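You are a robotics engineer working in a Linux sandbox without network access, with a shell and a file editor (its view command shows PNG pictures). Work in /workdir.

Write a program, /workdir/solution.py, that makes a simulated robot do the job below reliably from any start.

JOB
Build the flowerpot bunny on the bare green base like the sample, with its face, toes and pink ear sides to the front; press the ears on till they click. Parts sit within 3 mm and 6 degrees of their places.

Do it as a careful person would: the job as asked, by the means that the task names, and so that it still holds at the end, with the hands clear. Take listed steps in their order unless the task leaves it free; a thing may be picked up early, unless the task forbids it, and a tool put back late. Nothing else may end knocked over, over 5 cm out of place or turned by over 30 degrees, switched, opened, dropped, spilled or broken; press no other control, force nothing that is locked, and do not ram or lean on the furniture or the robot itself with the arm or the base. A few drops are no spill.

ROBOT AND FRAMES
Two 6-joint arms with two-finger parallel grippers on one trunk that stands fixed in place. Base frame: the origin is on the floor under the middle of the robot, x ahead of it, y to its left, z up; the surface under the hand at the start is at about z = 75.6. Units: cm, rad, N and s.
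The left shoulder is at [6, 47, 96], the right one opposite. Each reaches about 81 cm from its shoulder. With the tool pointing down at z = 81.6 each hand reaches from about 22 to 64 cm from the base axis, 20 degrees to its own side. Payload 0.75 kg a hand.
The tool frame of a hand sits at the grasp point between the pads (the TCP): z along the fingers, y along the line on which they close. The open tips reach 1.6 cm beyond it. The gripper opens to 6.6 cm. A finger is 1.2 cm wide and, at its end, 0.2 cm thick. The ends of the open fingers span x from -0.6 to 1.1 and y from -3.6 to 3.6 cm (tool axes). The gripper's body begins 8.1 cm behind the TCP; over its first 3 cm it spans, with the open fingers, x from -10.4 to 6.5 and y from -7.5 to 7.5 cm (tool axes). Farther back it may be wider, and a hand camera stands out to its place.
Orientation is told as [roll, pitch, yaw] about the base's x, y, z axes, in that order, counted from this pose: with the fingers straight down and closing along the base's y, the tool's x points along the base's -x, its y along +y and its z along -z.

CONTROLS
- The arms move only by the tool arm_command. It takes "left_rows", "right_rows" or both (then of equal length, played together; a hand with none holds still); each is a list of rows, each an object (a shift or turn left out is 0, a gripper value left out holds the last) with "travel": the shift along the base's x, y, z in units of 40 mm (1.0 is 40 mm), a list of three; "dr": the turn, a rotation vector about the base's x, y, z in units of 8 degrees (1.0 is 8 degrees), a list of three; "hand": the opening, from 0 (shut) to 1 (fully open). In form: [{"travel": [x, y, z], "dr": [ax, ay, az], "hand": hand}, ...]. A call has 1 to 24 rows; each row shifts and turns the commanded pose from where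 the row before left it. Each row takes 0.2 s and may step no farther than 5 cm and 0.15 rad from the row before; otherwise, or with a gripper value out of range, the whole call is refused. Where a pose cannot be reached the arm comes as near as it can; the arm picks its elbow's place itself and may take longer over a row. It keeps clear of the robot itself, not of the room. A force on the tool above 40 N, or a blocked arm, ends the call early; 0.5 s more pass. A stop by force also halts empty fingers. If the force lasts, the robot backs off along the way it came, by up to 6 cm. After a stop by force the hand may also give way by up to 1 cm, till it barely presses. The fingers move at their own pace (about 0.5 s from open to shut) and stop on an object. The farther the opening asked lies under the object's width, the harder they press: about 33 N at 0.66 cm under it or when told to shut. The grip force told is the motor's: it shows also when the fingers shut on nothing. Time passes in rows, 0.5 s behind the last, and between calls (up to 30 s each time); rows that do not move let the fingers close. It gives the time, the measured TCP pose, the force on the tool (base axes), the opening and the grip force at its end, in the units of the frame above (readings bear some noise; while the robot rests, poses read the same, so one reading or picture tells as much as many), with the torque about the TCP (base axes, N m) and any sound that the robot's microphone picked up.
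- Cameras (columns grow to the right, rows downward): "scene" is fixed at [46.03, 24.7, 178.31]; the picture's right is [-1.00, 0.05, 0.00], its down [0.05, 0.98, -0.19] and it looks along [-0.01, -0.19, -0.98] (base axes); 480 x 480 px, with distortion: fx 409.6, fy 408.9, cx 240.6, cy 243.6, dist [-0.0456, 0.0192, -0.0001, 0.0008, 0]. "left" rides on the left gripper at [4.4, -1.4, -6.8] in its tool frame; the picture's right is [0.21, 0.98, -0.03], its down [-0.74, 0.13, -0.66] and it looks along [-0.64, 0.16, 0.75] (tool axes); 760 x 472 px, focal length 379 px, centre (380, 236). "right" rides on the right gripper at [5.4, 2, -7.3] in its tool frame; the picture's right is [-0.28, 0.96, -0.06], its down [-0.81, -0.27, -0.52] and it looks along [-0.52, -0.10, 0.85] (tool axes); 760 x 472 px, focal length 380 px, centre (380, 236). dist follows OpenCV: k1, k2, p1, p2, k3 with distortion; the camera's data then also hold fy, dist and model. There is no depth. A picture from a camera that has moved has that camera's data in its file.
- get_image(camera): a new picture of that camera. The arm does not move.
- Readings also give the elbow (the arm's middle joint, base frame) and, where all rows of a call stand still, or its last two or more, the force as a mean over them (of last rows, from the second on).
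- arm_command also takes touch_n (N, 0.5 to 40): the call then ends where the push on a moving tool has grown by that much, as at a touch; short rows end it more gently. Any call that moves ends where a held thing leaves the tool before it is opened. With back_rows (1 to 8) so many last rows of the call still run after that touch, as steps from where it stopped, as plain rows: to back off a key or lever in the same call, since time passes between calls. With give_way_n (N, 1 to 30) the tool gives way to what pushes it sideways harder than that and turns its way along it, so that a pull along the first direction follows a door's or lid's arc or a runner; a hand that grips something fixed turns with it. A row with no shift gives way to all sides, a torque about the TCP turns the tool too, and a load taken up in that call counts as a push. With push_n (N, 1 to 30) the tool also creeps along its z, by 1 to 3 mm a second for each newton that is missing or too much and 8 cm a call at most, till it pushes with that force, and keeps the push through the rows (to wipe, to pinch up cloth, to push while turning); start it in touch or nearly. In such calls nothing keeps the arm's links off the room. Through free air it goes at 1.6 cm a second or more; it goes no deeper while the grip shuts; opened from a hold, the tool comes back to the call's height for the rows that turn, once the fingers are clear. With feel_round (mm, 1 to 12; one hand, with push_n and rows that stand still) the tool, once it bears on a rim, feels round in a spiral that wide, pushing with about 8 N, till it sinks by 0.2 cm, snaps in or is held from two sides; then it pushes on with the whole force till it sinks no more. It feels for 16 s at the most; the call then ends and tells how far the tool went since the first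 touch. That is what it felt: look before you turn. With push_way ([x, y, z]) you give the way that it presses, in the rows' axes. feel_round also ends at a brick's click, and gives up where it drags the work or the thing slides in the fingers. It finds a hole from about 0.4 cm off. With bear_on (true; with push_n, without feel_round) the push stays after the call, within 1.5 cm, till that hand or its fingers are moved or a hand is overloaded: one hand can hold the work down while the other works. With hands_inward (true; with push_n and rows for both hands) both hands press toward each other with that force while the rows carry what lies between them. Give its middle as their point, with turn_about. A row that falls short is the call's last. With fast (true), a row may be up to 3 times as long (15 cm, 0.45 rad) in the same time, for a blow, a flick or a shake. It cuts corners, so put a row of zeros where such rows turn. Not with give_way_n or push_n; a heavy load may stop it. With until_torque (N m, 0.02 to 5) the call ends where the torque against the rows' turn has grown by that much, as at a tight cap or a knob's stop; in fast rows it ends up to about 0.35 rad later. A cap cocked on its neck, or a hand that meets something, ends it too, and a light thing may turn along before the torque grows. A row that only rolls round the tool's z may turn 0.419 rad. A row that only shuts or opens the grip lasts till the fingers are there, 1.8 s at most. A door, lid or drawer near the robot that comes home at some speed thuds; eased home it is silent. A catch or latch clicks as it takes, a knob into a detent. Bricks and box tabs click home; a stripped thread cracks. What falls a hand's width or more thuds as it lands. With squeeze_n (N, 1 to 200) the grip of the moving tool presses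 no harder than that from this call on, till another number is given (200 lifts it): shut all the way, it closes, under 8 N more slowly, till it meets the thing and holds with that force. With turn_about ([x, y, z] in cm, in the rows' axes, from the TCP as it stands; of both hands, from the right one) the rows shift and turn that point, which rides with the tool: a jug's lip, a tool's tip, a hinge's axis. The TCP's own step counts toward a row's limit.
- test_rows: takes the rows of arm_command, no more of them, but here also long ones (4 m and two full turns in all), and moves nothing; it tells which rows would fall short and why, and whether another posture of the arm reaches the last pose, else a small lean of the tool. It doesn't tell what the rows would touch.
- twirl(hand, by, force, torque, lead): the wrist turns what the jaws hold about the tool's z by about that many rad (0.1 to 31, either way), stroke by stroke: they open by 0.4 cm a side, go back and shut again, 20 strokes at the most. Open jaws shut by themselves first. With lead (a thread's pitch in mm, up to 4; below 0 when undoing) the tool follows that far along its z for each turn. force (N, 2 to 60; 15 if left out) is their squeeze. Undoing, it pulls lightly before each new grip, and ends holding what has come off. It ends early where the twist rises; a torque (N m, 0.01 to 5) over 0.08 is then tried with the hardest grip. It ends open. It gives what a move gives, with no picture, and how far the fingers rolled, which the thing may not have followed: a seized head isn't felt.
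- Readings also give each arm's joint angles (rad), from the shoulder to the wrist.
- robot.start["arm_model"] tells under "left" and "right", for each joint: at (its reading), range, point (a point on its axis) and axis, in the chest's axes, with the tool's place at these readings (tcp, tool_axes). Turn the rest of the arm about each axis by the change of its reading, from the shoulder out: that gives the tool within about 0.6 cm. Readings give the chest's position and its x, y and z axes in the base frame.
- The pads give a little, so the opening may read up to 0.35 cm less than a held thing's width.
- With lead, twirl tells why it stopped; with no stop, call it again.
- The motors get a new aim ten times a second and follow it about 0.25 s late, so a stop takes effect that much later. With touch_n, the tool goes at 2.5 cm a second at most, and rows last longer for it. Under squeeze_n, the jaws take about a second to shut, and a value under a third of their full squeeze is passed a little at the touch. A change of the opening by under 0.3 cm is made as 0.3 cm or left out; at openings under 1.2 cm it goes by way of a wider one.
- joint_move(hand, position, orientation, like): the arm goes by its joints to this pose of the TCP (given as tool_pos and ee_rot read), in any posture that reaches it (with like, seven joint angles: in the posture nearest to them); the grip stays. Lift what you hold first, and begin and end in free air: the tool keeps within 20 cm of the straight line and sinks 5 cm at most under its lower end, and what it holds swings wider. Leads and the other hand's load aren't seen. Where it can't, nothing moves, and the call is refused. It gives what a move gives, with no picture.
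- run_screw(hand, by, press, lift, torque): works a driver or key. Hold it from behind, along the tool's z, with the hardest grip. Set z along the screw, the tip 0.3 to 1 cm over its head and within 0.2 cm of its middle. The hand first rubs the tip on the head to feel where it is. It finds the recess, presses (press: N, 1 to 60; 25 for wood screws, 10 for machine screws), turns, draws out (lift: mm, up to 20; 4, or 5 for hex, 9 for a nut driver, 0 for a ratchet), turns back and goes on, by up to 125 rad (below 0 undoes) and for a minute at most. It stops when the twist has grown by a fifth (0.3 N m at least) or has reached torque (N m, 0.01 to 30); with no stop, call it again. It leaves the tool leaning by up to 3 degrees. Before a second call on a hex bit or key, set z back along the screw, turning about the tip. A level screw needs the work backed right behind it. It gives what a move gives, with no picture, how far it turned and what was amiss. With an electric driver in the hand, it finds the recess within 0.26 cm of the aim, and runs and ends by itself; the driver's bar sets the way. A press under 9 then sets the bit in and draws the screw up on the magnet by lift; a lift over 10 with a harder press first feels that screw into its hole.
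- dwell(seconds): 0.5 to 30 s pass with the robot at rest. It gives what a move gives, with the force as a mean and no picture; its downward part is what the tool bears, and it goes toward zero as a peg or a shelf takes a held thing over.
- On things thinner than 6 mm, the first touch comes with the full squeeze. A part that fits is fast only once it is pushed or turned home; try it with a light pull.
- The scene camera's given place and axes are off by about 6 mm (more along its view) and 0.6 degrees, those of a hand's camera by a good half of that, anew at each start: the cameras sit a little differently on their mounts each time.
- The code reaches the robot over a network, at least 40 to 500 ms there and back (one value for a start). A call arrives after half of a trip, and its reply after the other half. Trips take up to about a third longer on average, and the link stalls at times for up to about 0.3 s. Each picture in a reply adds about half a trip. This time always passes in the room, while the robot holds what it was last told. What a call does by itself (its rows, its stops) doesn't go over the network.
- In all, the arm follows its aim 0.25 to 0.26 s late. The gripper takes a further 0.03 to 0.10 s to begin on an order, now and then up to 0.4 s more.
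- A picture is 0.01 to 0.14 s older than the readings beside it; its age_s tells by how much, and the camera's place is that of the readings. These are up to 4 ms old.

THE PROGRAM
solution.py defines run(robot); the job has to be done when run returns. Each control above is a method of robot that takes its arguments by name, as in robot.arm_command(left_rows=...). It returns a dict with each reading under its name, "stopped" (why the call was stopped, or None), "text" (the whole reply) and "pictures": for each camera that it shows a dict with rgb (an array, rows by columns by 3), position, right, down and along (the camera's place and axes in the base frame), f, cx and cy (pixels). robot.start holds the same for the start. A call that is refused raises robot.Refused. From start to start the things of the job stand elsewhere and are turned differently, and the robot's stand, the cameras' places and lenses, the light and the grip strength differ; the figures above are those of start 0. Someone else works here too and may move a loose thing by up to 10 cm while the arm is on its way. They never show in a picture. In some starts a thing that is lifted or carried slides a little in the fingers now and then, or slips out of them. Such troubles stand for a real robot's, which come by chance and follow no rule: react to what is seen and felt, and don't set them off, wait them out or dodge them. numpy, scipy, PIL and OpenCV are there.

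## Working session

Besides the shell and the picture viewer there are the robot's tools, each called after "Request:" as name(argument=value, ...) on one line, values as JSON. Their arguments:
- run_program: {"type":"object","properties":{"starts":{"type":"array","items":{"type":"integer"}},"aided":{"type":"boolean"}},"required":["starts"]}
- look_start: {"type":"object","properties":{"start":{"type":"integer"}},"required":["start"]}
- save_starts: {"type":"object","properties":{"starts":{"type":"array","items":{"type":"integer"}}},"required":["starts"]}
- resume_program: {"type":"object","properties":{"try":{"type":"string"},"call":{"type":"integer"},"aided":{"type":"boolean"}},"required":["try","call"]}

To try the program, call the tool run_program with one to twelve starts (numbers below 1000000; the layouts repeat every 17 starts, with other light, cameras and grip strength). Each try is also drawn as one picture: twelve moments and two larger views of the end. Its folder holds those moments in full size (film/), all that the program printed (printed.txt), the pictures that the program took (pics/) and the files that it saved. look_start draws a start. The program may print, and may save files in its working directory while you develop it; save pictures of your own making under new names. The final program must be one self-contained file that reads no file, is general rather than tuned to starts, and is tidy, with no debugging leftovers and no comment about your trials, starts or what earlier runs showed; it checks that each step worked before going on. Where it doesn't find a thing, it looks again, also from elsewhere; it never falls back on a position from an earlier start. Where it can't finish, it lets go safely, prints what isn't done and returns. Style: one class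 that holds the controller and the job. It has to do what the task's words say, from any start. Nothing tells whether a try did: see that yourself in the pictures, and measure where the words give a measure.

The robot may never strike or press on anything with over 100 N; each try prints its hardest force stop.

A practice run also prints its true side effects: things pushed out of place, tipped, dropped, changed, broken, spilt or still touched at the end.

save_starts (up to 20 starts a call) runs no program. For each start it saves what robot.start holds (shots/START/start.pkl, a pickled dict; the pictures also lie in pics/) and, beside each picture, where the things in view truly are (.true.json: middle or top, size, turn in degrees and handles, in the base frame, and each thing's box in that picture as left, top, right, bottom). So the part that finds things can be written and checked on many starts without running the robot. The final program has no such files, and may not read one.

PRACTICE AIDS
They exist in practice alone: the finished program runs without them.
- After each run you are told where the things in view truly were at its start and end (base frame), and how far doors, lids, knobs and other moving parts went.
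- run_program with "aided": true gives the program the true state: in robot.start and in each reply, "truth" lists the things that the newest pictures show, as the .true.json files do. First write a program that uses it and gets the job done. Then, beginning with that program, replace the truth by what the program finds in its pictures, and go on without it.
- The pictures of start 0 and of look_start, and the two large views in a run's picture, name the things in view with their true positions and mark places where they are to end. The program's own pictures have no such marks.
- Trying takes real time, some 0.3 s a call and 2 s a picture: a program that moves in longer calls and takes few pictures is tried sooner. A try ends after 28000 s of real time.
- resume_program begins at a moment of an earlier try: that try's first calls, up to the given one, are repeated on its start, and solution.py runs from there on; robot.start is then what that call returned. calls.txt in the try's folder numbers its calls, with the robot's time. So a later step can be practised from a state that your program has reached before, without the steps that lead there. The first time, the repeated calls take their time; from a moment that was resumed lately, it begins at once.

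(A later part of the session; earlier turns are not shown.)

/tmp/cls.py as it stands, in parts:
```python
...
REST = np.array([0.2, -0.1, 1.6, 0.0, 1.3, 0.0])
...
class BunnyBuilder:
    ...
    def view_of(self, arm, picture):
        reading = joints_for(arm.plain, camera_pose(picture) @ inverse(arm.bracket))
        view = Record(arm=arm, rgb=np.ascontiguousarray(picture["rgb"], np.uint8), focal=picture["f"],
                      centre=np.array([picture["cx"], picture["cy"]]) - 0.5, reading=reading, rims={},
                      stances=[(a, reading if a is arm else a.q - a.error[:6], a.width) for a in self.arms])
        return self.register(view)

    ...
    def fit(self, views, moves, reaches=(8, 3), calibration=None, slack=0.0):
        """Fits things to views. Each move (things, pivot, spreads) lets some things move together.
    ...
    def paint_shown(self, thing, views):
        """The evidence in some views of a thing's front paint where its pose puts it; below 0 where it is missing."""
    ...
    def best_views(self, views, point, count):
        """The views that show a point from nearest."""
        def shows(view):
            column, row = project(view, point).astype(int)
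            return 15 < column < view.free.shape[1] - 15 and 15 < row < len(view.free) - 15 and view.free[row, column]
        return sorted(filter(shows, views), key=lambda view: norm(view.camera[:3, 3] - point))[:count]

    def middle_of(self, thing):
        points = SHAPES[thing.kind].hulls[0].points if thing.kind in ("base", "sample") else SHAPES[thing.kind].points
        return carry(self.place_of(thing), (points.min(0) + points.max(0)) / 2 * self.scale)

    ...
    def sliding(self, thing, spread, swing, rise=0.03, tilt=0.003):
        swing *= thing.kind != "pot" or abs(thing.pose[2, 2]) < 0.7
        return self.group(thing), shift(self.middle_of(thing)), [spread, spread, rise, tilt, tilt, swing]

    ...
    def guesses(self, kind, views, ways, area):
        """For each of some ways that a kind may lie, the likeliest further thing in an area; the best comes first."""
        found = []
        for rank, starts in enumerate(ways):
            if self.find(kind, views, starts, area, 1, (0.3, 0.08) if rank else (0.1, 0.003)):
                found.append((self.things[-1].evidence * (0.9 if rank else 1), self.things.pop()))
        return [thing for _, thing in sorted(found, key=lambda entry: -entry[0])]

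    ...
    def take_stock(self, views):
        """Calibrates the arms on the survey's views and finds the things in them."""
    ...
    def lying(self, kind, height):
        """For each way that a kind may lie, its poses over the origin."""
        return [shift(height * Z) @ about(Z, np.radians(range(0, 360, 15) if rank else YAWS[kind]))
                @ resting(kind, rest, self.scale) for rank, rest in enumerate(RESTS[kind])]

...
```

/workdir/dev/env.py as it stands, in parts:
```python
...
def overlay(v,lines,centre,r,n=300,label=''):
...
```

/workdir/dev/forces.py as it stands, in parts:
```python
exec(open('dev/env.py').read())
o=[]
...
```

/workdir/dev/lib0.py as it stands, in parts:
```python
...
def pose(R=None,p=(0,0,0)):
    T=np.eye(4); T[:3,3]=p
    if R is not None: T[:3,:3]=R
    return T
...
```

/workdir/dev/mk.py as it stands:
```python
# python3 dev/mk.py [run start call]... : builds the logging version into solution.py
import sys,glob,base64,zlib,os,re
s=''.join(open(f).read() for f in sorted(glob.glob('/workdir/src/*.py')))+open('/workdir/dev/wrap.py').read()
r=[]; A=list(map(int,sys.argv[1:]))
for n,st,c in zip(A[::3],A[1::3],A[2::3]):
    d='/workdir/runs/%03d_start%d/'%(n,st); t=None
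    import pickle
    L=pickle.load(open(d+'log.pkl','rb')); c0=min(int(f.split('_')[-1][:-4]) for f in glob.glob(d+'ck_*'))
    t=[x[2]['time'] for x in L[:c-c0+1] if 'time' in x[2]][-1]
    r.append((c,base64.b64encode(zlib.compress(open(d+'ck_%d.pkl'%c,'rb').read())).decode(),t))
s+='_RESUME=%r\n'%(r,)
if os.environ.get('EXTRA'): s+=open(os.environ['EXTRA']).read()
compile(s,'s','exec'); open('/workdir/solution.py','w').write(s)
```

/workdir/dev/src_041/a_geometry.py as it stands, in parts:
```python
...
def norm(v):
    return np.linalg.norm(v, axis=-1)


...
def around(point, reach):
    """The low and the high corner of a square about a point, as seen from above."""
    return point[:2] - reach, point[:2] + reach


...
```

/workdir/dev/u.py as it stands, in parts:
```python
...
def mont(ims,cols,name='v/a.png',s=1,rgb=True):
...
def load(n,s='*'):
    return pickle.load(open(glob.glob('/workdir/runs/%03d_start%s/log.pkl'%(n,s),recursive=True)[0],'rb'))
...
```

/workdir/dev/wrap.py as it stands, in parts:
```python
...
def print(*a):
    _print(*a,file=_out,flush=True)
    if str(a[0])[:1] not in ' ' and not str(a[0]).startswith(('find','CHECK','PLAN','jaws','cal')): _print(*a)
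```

```bash
cd /workdir && python3 - <<'EOF'
exec(open('dev/env.py').read())
fs=sorted(glob.glob('runs/041_start212/pics/*.png'),key=lambda f:int(os.path.basename(f).split('_')[0]))[3:]
print(len(fs))
ims=[]
for f in fs[0:26:3]+fs[26:200:9]:
    im=cv2.resize(cv2.imread(f)[::-1,::-1,::-1],(253,157),interpolation=cv2.INTER_AREA)
    ims.append(cv2.putText(np.ascontiguousarray(im),os.path.basename(f)[:5],(2,10),0,.4,(255,255,0),1))
mont(ims,6)
EOF
python3 dev/mk.py
```

```text
532
```

View /workdir/v/a.png

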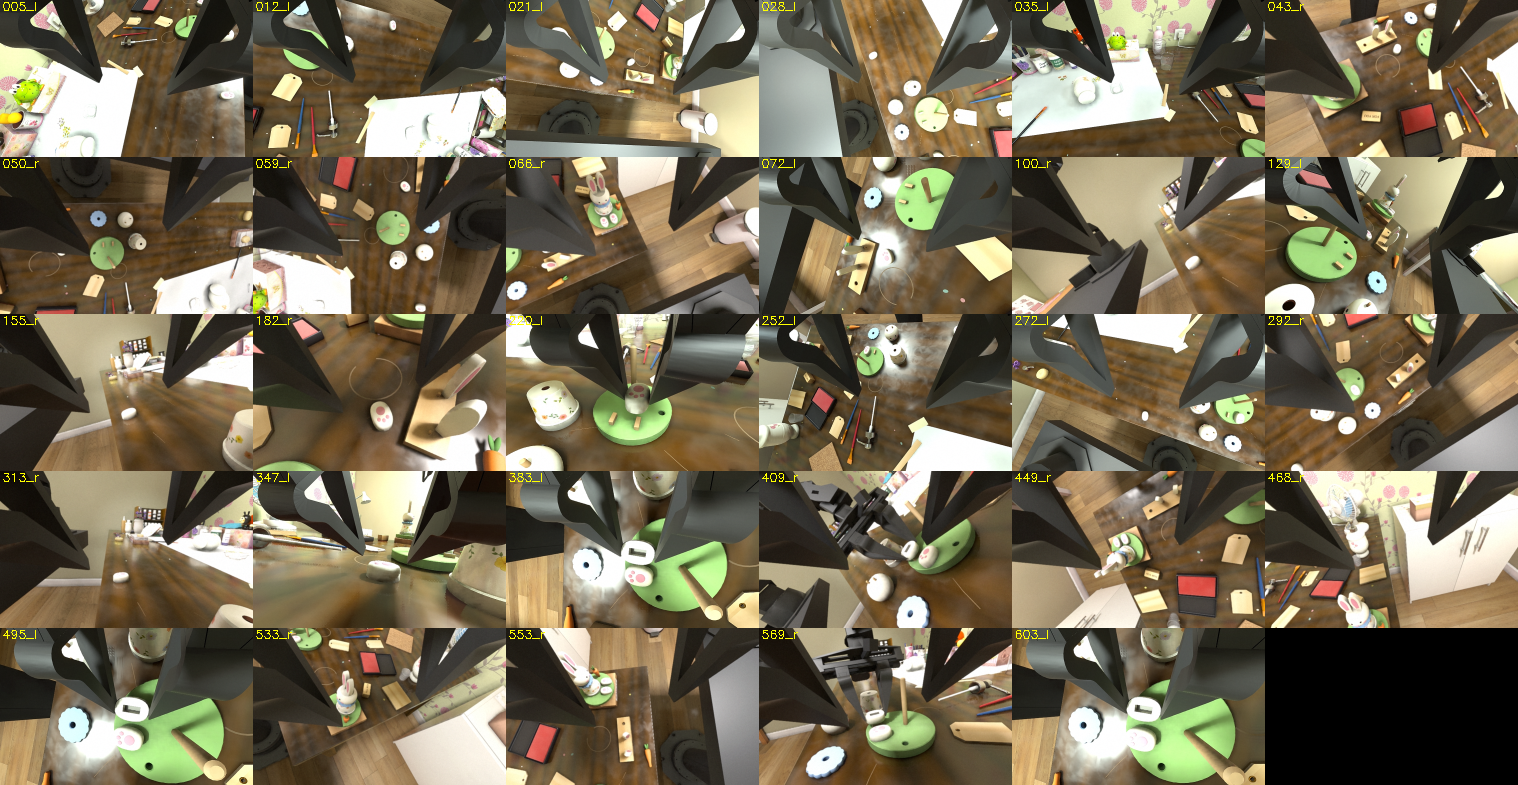

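```bash
cd /workdir && echo "MOST_STEPS=5" > /tmp/x.py && EXTRA=/tmp/x.py python3 dev/mk.py; sed -n 1,12p src/o_survey.py; sed -n 30,196p src/o_survey.py; grep -n "LOOKALIKES =" -A2 src/*.py; sed -n 92,102p src/d_models.py; grep -n '"paw"' src/d_models.py
```

```text
    def refit(self, thing, views, move, slack=0.0):
        """Fits a thing near its believed pose, or farther off where that is clearly better; move takes a doubt."""
        before, trials = thing.pose, []
        for doubt, reaches, handicap in SEARCHES:
            self.put(thing, before)
            lines = self.fit(views, [move(doubt)], reaches, slack=slack)
            count = sum(line.rim.sum() for line in lines) + 100
            trials.append((evidence(lines) / count - handicap, thing.pose, lines))
        _, pose, lines = max(trials, key=lambda trial: trial[0])
        self.put(thing, pose)
        return lines


    def best_views(self, views, point, count):
        """The views that show a point from nearest."""
        def shows(view):
            column, row = project(view, point).astype(int)
            return 15 < column < view.free.shape[1] - 15 and 15 < row < len(view.free) - 15 and view.free[row, column]
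        return sorted(filter(shows, views), key=lambda view: norm(view.camera[:3, 3] - point))[:count]

    def middle_of(self, thing):
        points = SHAPES[thing.kind].hulls[0].points if thing.kind in ("base", "sample") else SHAPES[thing.kind].points
        return carry(self.place_of(thing), (points.min(0) + points.max(0)) / 2 * self.scale)

    def group(self, thing):
        """A thing with the parts that sit on it."""
        kinds = {"base": PINCHES, "head": ["ear"]}.get(thing.kind, [])
        riders = [t for t in self.things if t.seat is not None and t.kind in kinds]
        return [thing] + sorted(riders, key=lambda rider: rider.seat)

    def put(self, thing, pose):
        change = pose @ inverse(thing.pose)
        for member in self.group(thing):
            member.pose = frame((change @ member.pose)[:3, :3].T, carry(change, member.pose[:3, 3]))

    def sliding(self, thing, spread, swing, rise=0.03, tilt=0.003):
        swing *= thing.kind != "pot" or abs(thing.pose[2, 2]) < 0.7
        return self.group(thing), shift(self.middle_of(thing)), [spread, spread, rise, tilt, tilt, swing]

    def face(self, thing, views, *give):
        """Tries the turns that leave a thing's outline alike, and keeps the best."""
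        poses, trials = thing.pose @ about(Z, np.linspace(0, 2 * np.pi, LOOKALIKES[thing.kind], endpoint=False)), []
        if thing.kind == "ear" and thing.pose[2, 2] < 0.7:
            poses = np.vstack([poses, poses @ shift(SHAPES["ear"].points.max() * self.scale * Z) @ about(X, np.pi)])
        views = self.best_views(views, self.middle_of(thing), len(views))
        for pose in poses:
            self.put(thing, pose)
            lines = self.fit(views[:8], [self.sliding(thing, 0.1, 0.15, *give)], (4, 3))
            trials.append((evidence(lines) + self.paint_shown(thing, views), thing.pose, lines))
        _, pose, lines = max(trials, key=lambda trial: trial[0])
        self.put(thing, pose)
        return lines

    def room_at(self, points, ignored=None):
        """How far points lie outside the known things."""
        depths = [depth_outside(SHAPES[t.kind], carry(np.linalg.inv(self.solid(t)[1]), points))
                  for t in self.things if t is not ignored]
        return np.min([*depths, np.full(points.shape[:-1], 99)], 0)

    def stands_apart(self, thing):
        """Whether the core of a further thing lies outside the known ones, but for a peg that may run through it."""
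        corners = carry(self.solid(thing)[1], thinned(SHAPES[thing.kind].points))
        room = self.room_at(0.7 * corners + 0.3 * self.middle_of(thing))
        return np.median(room) > 0.15 and room.min() > -0.45

    def nearest(self, point):
        """The thing, of those that no hand holds, that comes closest to a point."""
        return min((thing for thing in self.things if thing.hand is None), default=None,
                   key=lambda thing: depth_outside(SHAPES[thing.kind], carry(inverse(thing.pose), point) / self.scale))

    def likely_poses(self, kind, views, starts, low, high):
        """Shifted copies of the start poses, within an area, whose outlines the views show best."""
        counts = np.ceil(np.subtract(high, low) / TILE).astype(int)
        size = np.subtract(high, low) / counts
        found = []
        for index in np.ndindex(*counts):
            tile = np.r_[low + size * index + size / 2, 0]
            near = self.best_views(views, tile + (self.table + 2) * Z, 6)
            if not near:
                continue
            cell = min(0.4, norm(near[len(near) // 2].camera[:3, 3] - tile - self.table * Z) / 90)
            spans = [np.arange(-side / 2, side / 2, cell) for side in size]
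            offsets = grid(*spans, [0])
            for start in starts:
                shape, pose = self.solid(Record(kind=kind, pose=shift(tile) @ start, hand=None))
                score = sum(rim_match(view, shape, pose, offsets) for view in near) / (len(near) + 0.5)
                sheet = score.reshape(len(spans[0]), -1)
                peaks = np.flatnonzero(sheet == ndimage.maximum_filter(sheet, 7))
                found += [(score[i], tile + offsets[i], start) for i in peaks]
            found = sorted(found, key=lambda entry: -entry[0])[:600]
        for view in views:
            view.rims.clear()
        tried = []
        for score, place, start in found:
            thing = Record(kind=kind, pose=shift(place) @ start,
                           hand=None, seat=None, goal=None, clicked=False, failures=0)
            thing.score = score  # DEV
            middle = self.middle_of(thing)
            if sum(norm(middle - other) < 1.5 for other in tried) < 2 and self.stands_apart(thing):
                tried.append(middle)
                yield thing

    def find(self, kind, views, starts, area, wanted=1, give=(0.1, 0.003)):
        """Adds the things of a kind that the views bear out, none of them inside a thing already known."""
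        trials = []
        for thing in itertools.islice(self.likely_poses(kind, views, starts, *area), 40):
            if len(trials) >= 6 and sum(merit > 0.45 for merit, _ in trials) >= 2 * wanted - 1:
                break
            near = self.best_views(views, self.middle_of(thing), 8)
            if len(near) >= 2:
                trials.append((support(self.fit(near, [self.sliding(thing, 0.3, 0.2, *give)], (8, 4))), thing))
        found = []
        for merit, thing in sorted(trials, key=lambda trial: -trial[0]):
            if len(found) < wanted and merit > 0.2 and self.stands_apart(thing):
                lines = self.face(thing, views, *give)
                thing.merit, thing.evidence = support(lines), evidence(lines)
                if thing.merit > 0.25:
                    found.append(thing)
                    self.things.append(thing)
        print('find', kind, ['%.2f/%.2f' % (t.merit, t.score) for t in found], 'others', ['%.2f/%.2f' % (m, t.score) for m, t in trials if self.room_at(self.middle_of(t)) > .25][:6])  # DEV
        return found

    def guesses(self, kind, views, ways, area):
        """For each of some ways that a kind may lie, the likeliest further thing in an area; the best comes first."""
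        found = []
        for rank, starts in enumerate(ways):
            if self.find(kind, views, starts, area, 1, (0.3, 0.08) if rank else (0.1, 0.003)):
                found.append((self.things[-1].evidence * (0.9 if rank else 1), self.things.pop()))
        return [thing for _, thing in sorted(found, key=lambda entry: -entry[0])]

    def close_views(self, point, thing=None):
        """Slanting views of a point from several sides, taken with the free hands."""
        views = []
        for arm in self.arms:
            for way in [] if arm.load else about(Z, self.random.uniform(0, 2) + np.arange(3) * 2.1)[:, :3, 0]:
                q = self.viewpoint(arm, [(point, thing)], [self.other(arm).q], 2 * way, 7)
                if q is not None and self.route(arm, q)[0] < 10:
                    self.travel(arm, q)
                    views.append(self.snap(arm))
            if not arm.load:
                self.travel(arm, REST)
        return views

    def seek(self, kind, views, area):
        """A further thing of a kind on the table, whichever way it lies, if a closer look bears it out."""
        tried, ways = [], self.lying(kind, self.table)
        for guess in self.guesses(kind, views, ways, area):
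            middle = self.middle_of(guess)
            if len(tried) < 2 and all(norm(middle - other) > 2 for other in tried):
                tried.append(middle)
                self.things.append(guess)
                close = self.close_views(middle, guess) + self.best_views(views, middle, 2)
                self.things.pop()
                for thing in self.guesses(kind, close, ways, around(middle, 2.5))[:1]:
                    if thing.merit > SURE:
                        return thing
        return None

    def seek_on_base(self, seat, views):
        """Looks for a part that may have fallen onto the base, onto its peg or right into its seat."""
        kind, home, floor = SEATS[seat][0], self.seat_pose(seat), carry(self.things[0].pose, FLOOR * Z)
        place, half = home[:3, 3], SHAPES[kind].points[:, 2].max() / 2 * Z
        close = self.close_views(place + half) + self.best_views(views, place, 2)
        sitting = shift(-place * [1, 1, 0]) @ home
        leans = turn(grid(*[np.linspace(-0.6, 0.6, 5)] * 2, [0]))
        perched = sitting @ shift(ENTRIES[kind][1] * Z + half) @ leans @ shift(-half)
        found = (self.guesses(kind, close, [[sitting], perched], around(place, 0.8))
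                 + self.guesses(kind, close, self.lying(kind, floor[2]), around(floor, 6)))
        part = max(found, key=lambda thing: thing.evidence, default=None)
        if part and part.merit > SURE:
            self.things.append(part)
            part.seat = part.goal = seat
            if not self.sits_well(part, close):
                part.seat = None
            print('ON BASE', kind, part.seat, part.merit.round(2), self.middle_of(part).round(1), part.pose[:3, 2].round(2))  # DEV

    def missing(self, kind):
        return sum(k == kind for k, _ in SEATS) - sum(t.kind == kind for t in self.things)

src/d_models.py:98:LOOKALIKES = {"base": 24, "sample": 12, "holder": 1, "ruff": 3, "carrot": 1, "paw": 2, "pot": 1, "ear": 2, "head": 16}
src/d_models.py-99-
src/d_models.py-100-# The turns, in degrees, under which a thing that lies in its usual way is looked for.
# The ways in which a thing can lie, as turns from upright: the usual way, two that suit a bare table, and others.
RESTS = {"base": [0 * X], "sample": [0 * X], "holder": [0 * X], "ruff": [0 * X], "carrot": [1.48 * X],
         "paw": [0 * X, np.pi / 2 * Y, np.pi * Y], "pot": [0 * X, 1.79 * X, np.pi * X],
         "ear": [0 * X, np.pi / 2 * X, -np.pi / 2 * X, 1.25 * X, 1.9 * X, np.pi / 2 * Y],
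         "head": [0 * X, 1.3 * X, -1.3 * X, 0.9 * X, 1.75 * X, 2.2 * X, 2.665 * X]}
# How many turns about its own axis leave a thing's outline much the same.
LOOKALIKES = {"base": 24, "sample": 12, "holder": 1, "ruff": 3, "carrot": 1, "paw": 2, "pot": 1, "ear": 2, "head": 16}

# The turns, in degrees, under which a thing that lies in its usual way is looked for.
YAWS = {"base": [0], "sample": range(0, 360, 30), "holder": range(0, 180, 10), "ruff": [0], "pot": [0], "head": [0],
        "carrot": range(0, 360, 15), "paw": range(0, 180, 45), "ear": range(0, 180, 15)}
53:    "paw": [(WHITE, loft([(0, 1.11, 1.62), (1.03, 1.11, 1.62), (1.28, 1.03, 1.50), (1.406, 0.89, 1.33)],
79:SEATS = [("paw", (1.523, -3.425, FLOOR)), ("paw", (-1.523, -3.425, FLOOR)), ("pot", DOWEL + FLOOR * Z),
90:         "paw": (PINK, Z, grid([0.479, -0.479], [-0.611], [1.42]), grid([0.45, -0.45], [0.95], [1.42]))}
94:         "paw": [0 * X, np.pi / 2 * Y, np.pi * Y], "pot": [0 * X, 1.79 * X, np.pi * X],
98:LOOKALIKES = {"base": 24, "sample": 12, "holder": 1, "ruff": 3, "carrot": 1, "paw": 2, "pot": 1, "ear": 2, "head": 16}
102:        "carrot": range(0, 360, 15), "paw": range(0, 180, 45), "ear": range(0, 180, 15)}
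```

Request:
run_program(starts=[212], aided=true)

```text
start 212: the program ran to its end; ended at 378 s after 220 calls; force stops 0; side effects: none; picture: runs/042_start212/film.png
truly, at the start (base frame, cm): green plaster base middle [46.2, 5.0, 80.9], turned -87.0 degrees; wooden bunny paw middle [32.0, 30.6, 76.9], turned -70.0 degrees; wooden bunny paw middle [44.4, -8.0, 76.9], turned -129.0 degrees; flowered clay pot middle [42.4, 15.0, 78.7], turned -13.0 degrees; blue pleated ruff middle [35.0, 2.0, 76.7], turned -52.0 degrees; wooden bunny head middle [35.0, 10.3, 78.5], turned 127.0 degrees; wooden carrot ornament middle [33.1, -8.8, 76.9], turned 13.0 degrees; wooden bunny ear middle [38.3, -9.5, 80.6], turned -16.0 degrees; wooden bunny ear middle [39.0, -13.9, 80.6], turned -123.0 degrees; drying peg holder middle [39.9, -13.2, 77.3], turned -82.0 degrees; sample flowerpot bunny middle [49.4, -28.3, 85.7], turned -85.0 degrees; wooden gift tag middle [57.8, 0.9, 76.4], turned -24.0 degrees; rubber stamp middle [59.8, -23.4, 77.6], turned -120.0 degrees; soap pump middle [64.7, 13.4, 77.7], turned 97.0 degrees
truly, at the end (base frame, cm): green plaster base middle [46.3, 4.9, 80.9], turned -86.0 degrees; wooden bunny paw middle [43.0, 3.2, 78.5], turned -86.0 degrees; wooden bunny paw middle [42.8, 6.2, 78.5], turned -86.0 degrees; flowered clay pot middle [47.6, 5.0, 80.2], turned 156.0 degrees; blue pleated ruff middle [35.0, 2.0, 76.7], turned -52.0 degrees; wooden bunny head middle [35.0, 10.3, 78.5], turned 127.0 degrees; wooden carrot ornament middle [33.1, -8.8, 76.9], turned 13.0 degrees; wooden bunny ear middle [38.3, -9.5, 80.6], turned -16.0 degrees; wooden bunny ear middle [39.0, -13.9, 80.6], turned -123.0 degrees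; sample flowerpot bunny middle [49.4, -28.3, 85.7], turned -85.0 degrees; rubber stamp middle [59.8, -23.4, 77.6], turned -120.0 degrees; drying peg holder middle [39.9, -13.2, 77.3], turned -82.0 degrees; wooden plaque middle [71.2, -28.2, 76.6], turned 98.0 degrees; wooden stir stick middle [73.1, 27.3, 76.4], turned 162.0 degrees
truly, parts that move: soap pump plunger slides from 0 (shut) to 12 (open) mm: -0 at the start, -0 to -0 on the way, -0 at the end; ink pad lid turns from 0 (shut) to 180 (open) degrees: 180 at the start, 180 to 180 on the way, 180 at the end
Not done: the ruff is not in its seat; the head is not in its seat; the ear is not in its seat; the ear is not in its seat; the carrot is not in its seat
wall 373 cpu 89
```

```bash
cd /workdir && cp dev/solution_041.py solution.py; grep "^find\|^cal" runs/042_start212/out.txt | head -14 | cut -c1-150; cat runs/041_start212/pics/005_left.json | tr -d ' \n' | cut -c1-500; echo; ls runs/041_start212/pics | grep png | sort -n | sed -n 1,135p | tr '\n' ' ' | sed 's/eft.png//g;s/ight.png//g'; sed -n 50,58p src/d_models.py; grep -n "def lying" -A12 src/*.py | cut -d- -f3-; grep -n "def support" -A16 src/e_vision.py
```

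```text
cal 606 [ 0.004 -0.087  0.012 -0.002  0.004  0.   ] [-0.004  0.087 -0.012 -0.002 -0.004  0.   ] 0.00026
find base ['0.60/0.61'] others ['0.16/0.25', '0.09/0.22', '0.08/0.19', '0.08/0.19', '0.13/0.19', '0.08/0.18']
find sample ['0.45/0.31'] others ['0.11/0.15', '0.07/0.15', '0.06/0.15', '0.06/0.14', '0.05/0.13', '0.06/0.13']
find holder ['0.68/0.46'] others ['0.30/0.29']
find head ['0.68/0.65'] others ['0.14/0.27', '0.18/0.25', '0.15/0.24', '0.12/0.24', '0.12/0.20']
find pot ['0.45/0.43'] others ['0.12/0.29', '0.12/0.25', '0.11/0.22', '0.14/0.22', '0.15/0.20']
find ruff ['0.58/0.49'] others ['0.19/0.30', '0.14/0.24', '0.17/0.23', '0.15/0.22']
find carrot ['0.63/0.39'] others ['0.31/0.32', '0.32/0.29', '0.29/0.28', '0.32/0.27']
find paw ['0.49/0.57', '0.42/0.41'] others ['0.13/0.30', '0.15/0.30', '0.12/0.29', '0.14/0.28', '0.14/0.27', '0.11/0.27']
find ear ['0.55/0.33', '0.58/0.39'] others ['0.09/0.16', '0.10/0.16', '0.07/0.15', '0.09/0.15', '0.09/0.15', '0.10/0.15']
{"position":[42.77,43.46,117.55],"right":[0.824,0.3985,0.403],"down":[0.2468,-0.8924,0.3778],"along":[0.5101,-0.2117,-0.8336],"f":339.8,"cx":380.0,"cy":236.0,"age_s":0.043}

000_l 000_r 000_scene.png 005_l 007_l 010_l 012_l 015_l 017_l 021_l 023_l 026_l 028_l 030_l 033_l 035_l 038_r 040_r 043_r 045_r 048_r 050_r 054_r 056_r 059_r 061_r 064_r 066_r 069_r 072_l 074_l 077_l 082_r 084_r 087_r 091_l 093_l 095_l 100_r 102_r 105_r 111_l 113_l 115_l 119_r 121_r 125_r 129_l 131_l 133_l 137_r 139_r 141_r 146_l 148_l 150_l 155_r 157_r 159_r 165_l 167_l 169_l 174_r 176_r 178_r 182_r 185_r 191_r 193_r 199_r 204_l 207_l 213_l 217_r 220_l 222_l 223_r 225_l 226_r 236_l 237_r 247_l 249_l 252_l 254_l 256_l 258_l 261_l 263_l 265_l 267_l 269_l 272_l 274_l 276_r 278_r 280_r 282_r 284_r 286_r 289_r 292_r 294_r 296_r 298_r 300_r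 302_r 305_l 307_l 309_l 313_r 315_r 317_r 322_l 325_l 330_l 333_l 341_l 343_l 347_l 354_l 358_l 364_l 366_l 370_l 375_l 377_r 381_l 383_l 384_r 387_l 388_r 395_l 396_r 401_l              *mirrored(WOOD, loft([(1.45, 0.255, 0.745), (2.00, 0.255, 0.745), (2.17, 0.21, 0.69)],
                                  (1.523, -3.425, 0), SQUARE)),
             ((35, 50, 25), spot(0.40, (4.20, -0.74, 1.45)))],
    "paw": [(WHITE, loft([(0, 1.11, 1.62), (1.03, 1.11, 1.62), (1.28, 1.03, 1.50), (1.406, 0.89, 1.33)],
                         section=oval(0.85))),
            (PINK, spot(0.492, (0, 0.294, 1.406))), (PINK, spot(0.195, (0, -0.852, 1.406))),
            *mirrored(PINK, spot(0.195, (0.479, -0.611, 1.406)))],
    "pot": [(WHITE, loft([(0, 2.76), (1.08, 2.76)])), (WHITE, loft([(1.08, 2.60), (4.951, 1.90)])),
            (HOLE, spot(0.42, (0, 0, 4.951)))],
src/o_survey.py:305:    def lying(self, kind, height):
        """For each way that a kind may lie, its poses over the origin."""
        return [shift(height * Z) @ about(Z, np.radians(range(0, 360, 15) if rank else YAWS[kind]))
                @ resting(kind, rest, self.scale) for rank, rest in enumerate(RESTS[kind])]

    def level(self, views):
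        """Refines calibration, scale and table height with all things resting on one level table."""
        for reaches in ((4, 4, 3), (3, 2)):
            for thing in self.things:
                thing.pose[2, 3] = self.lying(thing.kind, self.table)[0][0, 2, 3]
            moves = [self.sliding(t, 0.2, 0.05, *((0.05, 0.01) if t.kind == "carrot" else (0, 0))) for t in self.things]
            self.fit(views, moves + [(self.things, np.eye(4), 0.3 * np.eye(6)[2])], reaches, self.doubt)
            self.table = self.things[0].pose[2, 3]
163:def support(lines):
164-    """The share of some outlines that the pictures bear out."""
165-    return sum(line.met[line.rim].sum() for line in lines) / (sum(line.rim.sum() for line in lines) + 8)
166-
167-
168-def refuted(lines, things, least):
169-    """Whether enough of the outlines of some things is in sight to tell that the pictures do not bear them out."""
170-    lines = [line for line in lines if any(line.thing is thing for thing in things)]
171-    return sum(line.rim.sum() for line in lines) > 40 and support(lines) < least
172-
173-
174-def evidence(lines):
175-    """How many points of some outlines the pictures bear out beyond what chance gives."""
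176-    return sum((line.met[line.rim] - 0.15).sum() for line in lines)
177-
178-
179-# ---------------------------------------------------------------- finding things
```

```bash
cd /workdir && cat > dev/raw.py <<'EOF'
exec(open('/workdir/dev/env.py').read()); exec(open('/workdir/dev/replay.py').read())
def raw_views(b,run,lo,hi):
    V=[]
    for f in sorted(glob.glob('runs/%s/pics/*.png'%run),key=lambda f:int(os.path.basename(f).split('_')[0])):
        k,c=os.path.basename(f)[:-4].split('_')
        if lo<=int(k)<=hi:
            p=json.load(open(f[:-4]+'.json')); p['rgb']=cv2.imread(f)[...,::-1]
            for a in b.arms: a.q=REST+a.error[:6]; a.width=6.6
            v=b.view_of(b.arms[c=='right'],p); v.k=int(k); V.append(v)
    return V
EOF
cat > dev/p212.py <<'EOF'
exec(open('/workdir/dev/raw.py').read())
b=BunnyBuilder(Record(start=load(42,212)[0][2])); V=raw_views(b,'041_start212',5,69)
b.take_stock(V); print([(t.kind,round(t.merit,2)) for t in b.things],b.table,b.scale)
pickle.dump({k:v for k,v in vars(b).items() if k!='robot'},open('/tmp/b212.pkl','wb'))
b.things=[t for t in b.things if norm(t.pose[:2,3]-[32,30.6])>3]
P=np.array([32,30.6,76.9]); ims=[]
for lo,hi in((0,0),(91,105),(146,159),(305,317)):
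    C=raw_views(b,'041_start212',lo,hi)+b.best_views(V,P,2) if lo else b.best_views(V,P,8)
    G=b.guesses('paw',C,b.lying('paw',b.table),around(P,2.5))
    print(lo,[(round(t.merit,2),round(t.evidence),t.pose[2,2].round(1),round(b.paint_shown(t,C),1),b.middle_of(t).round(2).tolist()) for t in G])
    L=b.fit(C,[b.sliding(G[0],.01,.01)],(3,))
    for l in L: l.good=l.met>.3
    ims+=[overlay(v,[l for l in L if l.view==i],P,2.6,170) for i,v in enumerate(C)]+[ims[0]*0 if ims else np.zeros((170,170,3),np.uint8)]*(8-len(C))
mont(ims,8)
EOF
python3 dev/p212.py | grep -v "^find" | cut -c1-250
```

```text
jaws [ 0.408 -0.005 -0.74  -0.     0.001  0.   ]
jaws [-0.319 -0.203  0.267 -0.     0.002 -0.001]
cal 585 [ 0.004 -0.089  0.017 -0.002  0.004  0.   ] [-0.004  0.089 -0.016 -0.004 -0.004  0.   ] 0.0002
[('base', np.float64(0.6)), ('sample', np.float64(0.45)), ('holder', np.float64(0.68)), ('head', np.float64(0.69)), ('pot', np.float64(0.45)), ('ruff', np.float64(0.58)), ('carrot', np.float64(0.63)), ('paw', np.float64(0.48))] 76.33996980916875 1.01
0 [(np.float64(0.4), 112, np.float64(1.0), np.float32(-20.4), [31.86, 30.27, 77.1]), (np.float64(0.59), 119, np.float64(-1.0), np.float64(0.0), [31.86, 30.3, 76.73]), (np.float64(0.48), 86, np.float64(-0.4), np.float64(0.0), [31.83, 30.34, 76.94])]
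91 [(np.float64(0.35), 132, np.float64(1.0), np.float32(-41.4), [31.89, 30.29, 77.08]), (np.float64(0.51), 147, np.float64(-1.0), np.float64(0.0), [31.89, 30.31, 76.79]), (np.float64(0.26), 69, np.float64(0.4), np.float32(-47.1), [31.95, 30.12, 77.09
146 [(np.float64(0.36), 140, np.float64(1.0), np.float32(-40.1), [31.88, 30.3, 77.09]), (np.float64(0.52), 152, np.float64(-1.0), np.float64(0.0), [31.88, 30.33, 76.79]), (np.float64(0.26), 66, np.float64(0.0), np.float32(-22.8), [31.98, 30.05, 76.98
305 [(np.float64(0.5), 143, np.float64(-1.0), np.float64(0.0), [31.87, 30.29, 76.78]), (np.float64(0.34), 126, np.float64(1.0), np.float32(-41.6), [31.88, 30.28, 77.08])]
```

View /workdir/v/a.png

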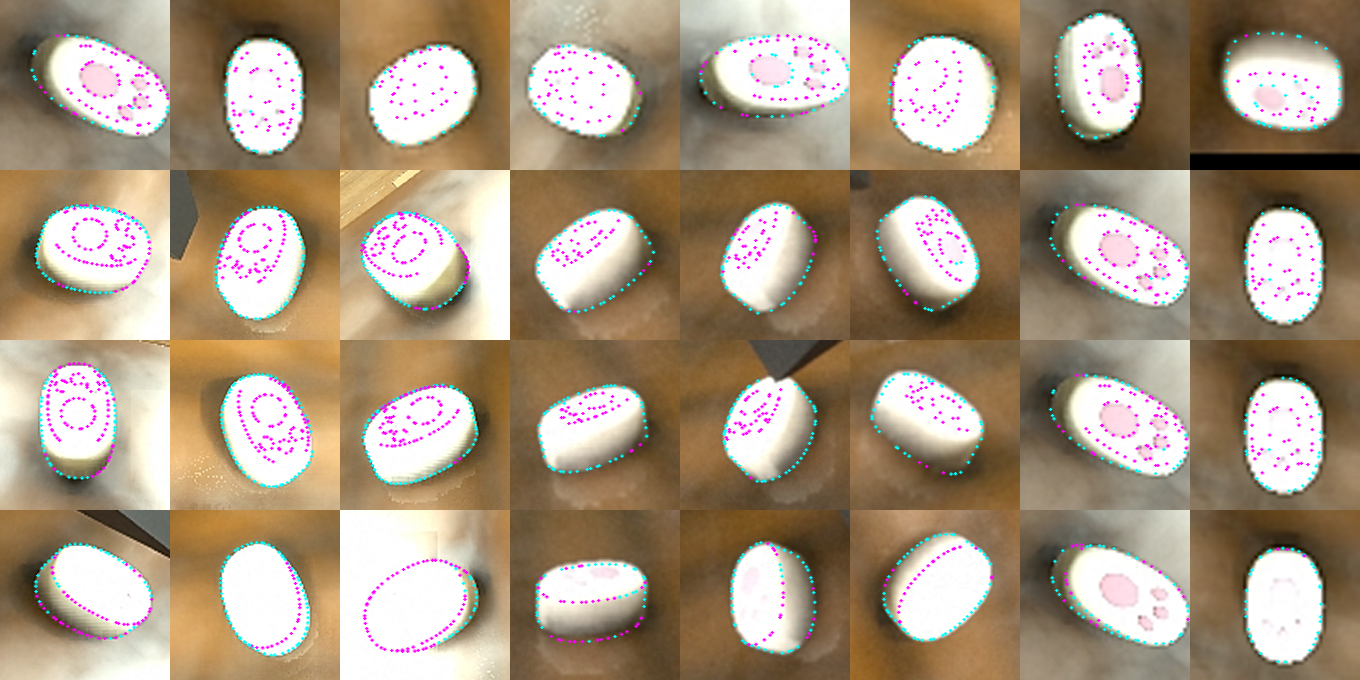

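```bash
cd /workdir && sed -n 1,46p src/d_models.py; sed -n 1,58p src/e_vision.py; sed -n 76,142p src/e_vision.py; python3 - <<'EOF'
exec(open('dev/env.py').read())
ims=[]
for f,c in(('383_left',(400,250)),('495_left',(400,240)),('409_right',(455,250)),('569_right',(345,270))):
    im=cv2.imread('runs/041_start212/pics/%s.png'%f)[::-1,::-1,::-1]; ims.append(im[c[1]-60:c[1]+60,c[0]-60:c[0]+60])
mont(ims,4,s=2.3)
EOF
```

```text
# ---------------------------------------------------------------- shapes of the things
# A thing is a set of convex pieces. Its origin lies under its middle and its front faces -y.

WHITE, GREEN, BLUE, ORANGE = (235, 228, 215), (140, 185, 100), (155, 185, 225), (235, 155, 90)
WOOD, PINE, PINK, DARK, HOLE = (200, 155, 95), (230, 200, 135), (220, 140, 160), (35, 30, 28), (45, 28, 24)
FOLIAGE = (130, 175, 95)  # its outline is too vague to tell a pose


def circle(corners):
    return about(Z, np.arange(corners) * 2 * np.pi / corners)[:, :2, 0]


SQUARE, ROUND = grid([-1, 1], [-1, 1]), circle(40)


def loft(rings, at=(0, 0, 0), section=ROUND):
    """Corner points of a stack of rings, each given as (height, radius) or (height, x radius, y radius)."""
    return np.vstack([np.c_[section * ring[1:], np.full(len(section), ring[0])] for ring in rings]) + at


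def bead(radii, pose):
    return carry(pose, loft([(np.cos(a), np.sin(a)) for a in np.linspace(0.15, np.pi - 0.15, 8)])[::2] * radii)


def spot(radius, at):
    return loft([(-1 / 200, radius), (1 / 200, radius)], at)


def plate(outline, front, back):
    """Corner points of an upright plate whose outline is given as (height, half width)."""
    return np.array([(side * half, y, z) for z, half in outline for side in (-1, 1) for y in (front, back)])


def mirrored(colour, points):
    return [(colour, points), (colour, points * [-1, 1, 1])]


def oval(power):
    return np.sign(ROUND) * abs(ROUND) ** power


def on_face(swing, rise, depth=2.485):
    return shift(1.9 * Z) @ about(Z, swing) @ about(X, -rise) @ shift(-depth * Y)



def tint(rgb):
    """A colour as redness, yellowness and a weak term for its lightness."""
    red, green, blue = np.moveaxis(np.asarray(rgb, np.float32), -1, 0)
    top = np.maximum(np.maximum(red, green), blue) + 40
    return np.stack([(red - green) / top, ((red + green) / 2 - blue) / top, 0.22 * np.log(top / 255)], -1)


def looks_of(colours):
    """The tints of paints in plain light, in glare and in shade."""
    colours = np.array(colours)
    return tint(np.stack([colours, np.minimum(1.4 * colours + 40, 255), colours * [0.6, 0.55, 0.45]], -2))


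def unlikeness(tints, looks):
    return np.min([norm(tints - looks[..., k, :]) + odd for k, odd in enumerate((0, 0.05, 0.1))], 0)


def white_balance(views):
    """Gains that make a camera's bright, pale pixels grey."""
    colours = np.vstack([view.rgb[::4, ::4].reshape(-1, 3) for view in views] + [(200, 200, 200)]).astype(np.float32)
    pale = colours[(colours.max(1) < 245) & (colours.min(1) > np.maximum(150, 0.7 * colours.max(1)))]
    return np.median(pale.mean(1, keepdims=True) / pale, 0)


def shape_of(pieces):
    """The edges of convex pieces with the faces beside them, and the planes that bound each piece."""
    edges, hulls, first = [], [], 0
    for index, (_, points) in enumerate(pieces):
        hull = ConvexHull(points)
        face, corner = np.nonzero(hull.neighbors > np.arange(len(hull.neighbors))[:, None])
        normals = hull.equations[np.c_[face, hull.neighbors[face, corner]], :3]
        ends = hull.simplices[face[:, None], (corner[:, None] + [1, 2]) % 3] + first
        bend = (normals[:, 0] * normals[:, 1]).sum(1)
        sharp = (bend < 0.8) & (hull.volume > 4)
        edges.append([a[bend < 0.99999] for a in (ends, normals, sharp, np.full(len(face), index))])
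        planes = hull.equations[np.unique(np.round(hull.equations[:, :3] * 5), axis=0, return_index=True)[1]]
        hulls.append(Record(planes=planes, points=points))
        first += len(points)
    ends, normals, sharp, piece = map(np.concatenate, zip(*edges))
    return Record(points=np.vstack([points for _, points in pieces]), ends=ends, normals=normals, sharp=sharp,
                  piece=piece, hulls=hulls, looks=looks_of([colour for colour, _ in pieces]),
                  firm=np.array([colour != FOLIAGE for colour, _ in pieces]),
                  middles=np.array([points.mean(0) for _, points in pieces]),
                  radii=np.array([norm(points - points.mean(0)).max() for _, points in pieces]))


SHAPES = {kind: shape_of(pieces) for kind, pieces in PIECES.items()}
SHAPES["ruff"].points[:168, :2] *= np.tile([1, 0.994, 0.974, 0.94, 0.974, 0.994], 28)[:, None]  # its scallops
JAWS = [shape_of([(DARK, points * [1, side, 1]) for points in (FINGER, grid([-3.3, 2.5], [0.8, 3], [-7, -4.8]))])
        for side in (1, -1)]
PALM = shape_of([(DARK, grid([-3.3, 2.6], [-7.5, 7.5], [-10, -6.5])), (DARK, grid([-3.5, 2], [-3, 3], [-23, -10])),
                 (DARK, grid([-11.7, -3.5], [-2.3, 2.3], [-13.5, -9.2]))])
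SLEEVE = shape_of([(DARK, grid([-3, 3], [-3, 3], [-3, FOREARM]))])


# ---------------------------------------------------------------- fitting shapes to pictures


def hidden(eye, points, blockers, owners=None):
    """Which points the blockers hide from the eye; owners names the first blocker's piece that each lies on."""
    lost = np.zeros(len(points), bool)
    for rank, (shape, pose, margin) in enumerate(blockers):
        back = np.linalg.inv(pose)
        start, stops = carry(back, eye), carry(back, points)
        towards = shape.middles - start
        grazed = norm(towards) ** 2 - (unit(stops - start) @ towards.T) ** 2 < (shape.radii + margin) ** 2
        if rank == 0 and owners is not None:
            grazed[range(len(points)), owners] = False
        for index in np.flatnonzero(grazed.any(0)):
            near, planes = grazed[:, index] & ~lost, shape.hulls[index].planes
            slope = (stops[near] - start) @ planes[:, :3].T + 1e-12
            crossing = (margin - planes[:, :3] @ start - planes[:, 3]) / slope
            lost[near] = np.where(slope < 0, crossing, 0).max(1) < np.where(slope > 0, crossing, 1).min(1)
    return lost


def outline(view, shape, pose, blockers, spacing=3.0):
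    """Visible points on a shape's edges, with their pixels and the outward direction in the picture."""
    eye = view.camera[:3, 3]
    sight = carry(np.linalg.inv(pose), eye) - shape.points[shape.ends[:, 0]]
    facing = np.einsum("efk,ek->ef", shape.normals, sight) > 0
    rim = facing[:, 0] != facing[:, 1]
    edge = np.flatnonzero(rim | (facing[:, 0] & shape.sharp))
    corners = carry(pose, shape.points)[shape.ends[edge]]
    along = project(view, corners[:, 1]) - project(view, corners[:, 0])
    reach = np.r_[0, np.cumsum(np.minimum(norm(along), 600))]
    which, part = np.divmod(np.interp(np.arange(0.5, reach[-1], spacing), reach, range(len(reach))), 1)
    which = which.astype(int)
    points = corners[which, 0] + part[:, None] * (corners[which, 1] - corners[which, 0])
    pixels = project(view, points)
    keep = (abs(pixels - view.centre) < view.centre - 4).all(1) & ((points - eye) @ view.camera[:3, 2] > 1)
    keep[keep] = ~hidden(eye, points[keep], [(shape, pose, -0.03), *blockers], shape.piece[edge[which[keep]]])
    edge, points, across = edge[which[keep]], points[keep], unit(along[which[keep], ::-1] * [1, -1])
    slope = np.einsum("ni,nik->nk", across, pixel_slopes(view, points))
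    middles = carry(pose, shape.middles)[shape.piece[edge]]
    outward = np.sign(((points - middles) * slope).sum(1))[:, None]
    return Record(points=points, pixels=pixels[keep], across=across * outward, slope=slope * outward,
                  edge=edge, part=part[keep],  # DEV
                  rim=rim[edge], piece=shape.piece[edge], looks=shape.looks[shape.piece[edge]])


def edges_near(view, line, reach):
    """The likeliest edges across each outline point: their distances in pixels, their worth and their polarity."""
    steps = np.arange(-reach - 4, reach + 4.1, 0.5)
    spots = (line.pixels[:, None] + steps[:, None] * line.across[:, None]).astype(np.float32)
    aside = (1.2 * line.across[:, None, ::-1] * [1, -1]).astype(np.float32)
    strips = [cv2.remap(view.rgb, spots + k * aside, None, cv2.INTER_LINEAR, borderMode=cv2.BORDER_REPLICATE)
              * view.arm.balance for k in (-1, 0, 1)]
    colours = sum(strips) / 3
    jump = norm(ndimage.gaussian_filter1d(colours, 1.3, axis=1, order=1)) * 2
    drift = norm(ndimage.gaussian_filter1d(strips[2] - strips[0], 1.3, axis=1)) / 2.4
    tints = tint(colours)
    unlike = unlikeness(tints, line.looks[:, None])
    inner, outer = unlike[:, :-8], unlike[:, 8:]
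    before, peak, after = jump[:, 3:-5], jump[:, 4:-4], jump[:, 5:-3]
    faint = 1.5 + 0.025 * colours[:, 4:-4].max(2)
    worth = ((peak > before) & (peak >= after)) * peak ** 2 / (peak ** 2 + faint ** 2 + 4 * drift[:, 4:-4] ** 2)
    worth *= np.where(line.rim[:, None], np.exp(-2 * inner ** 2) * (0.55 + 0.45 * np.tanh((outer - inner) / 0.1)),
                      0.5 * np.exp(-8 * np.maximum(inner, outer) ** 2))
    offset = steps[4:-4] + 0.25 * (after - before) / np.maximum(2 * peak - before - after, 1e-3)
    polarity = np.tanh((tints[:, :-8, 2] - tints[:, 8:, 2]) / 0.2)
    best = np.argsort(-worth, 1)[:, :2 + int(reach) // 5]
    return [np.take_along_axis(a, best, 1) for a in (np.clip(offset, -99, 99), worth, polarity)]
```

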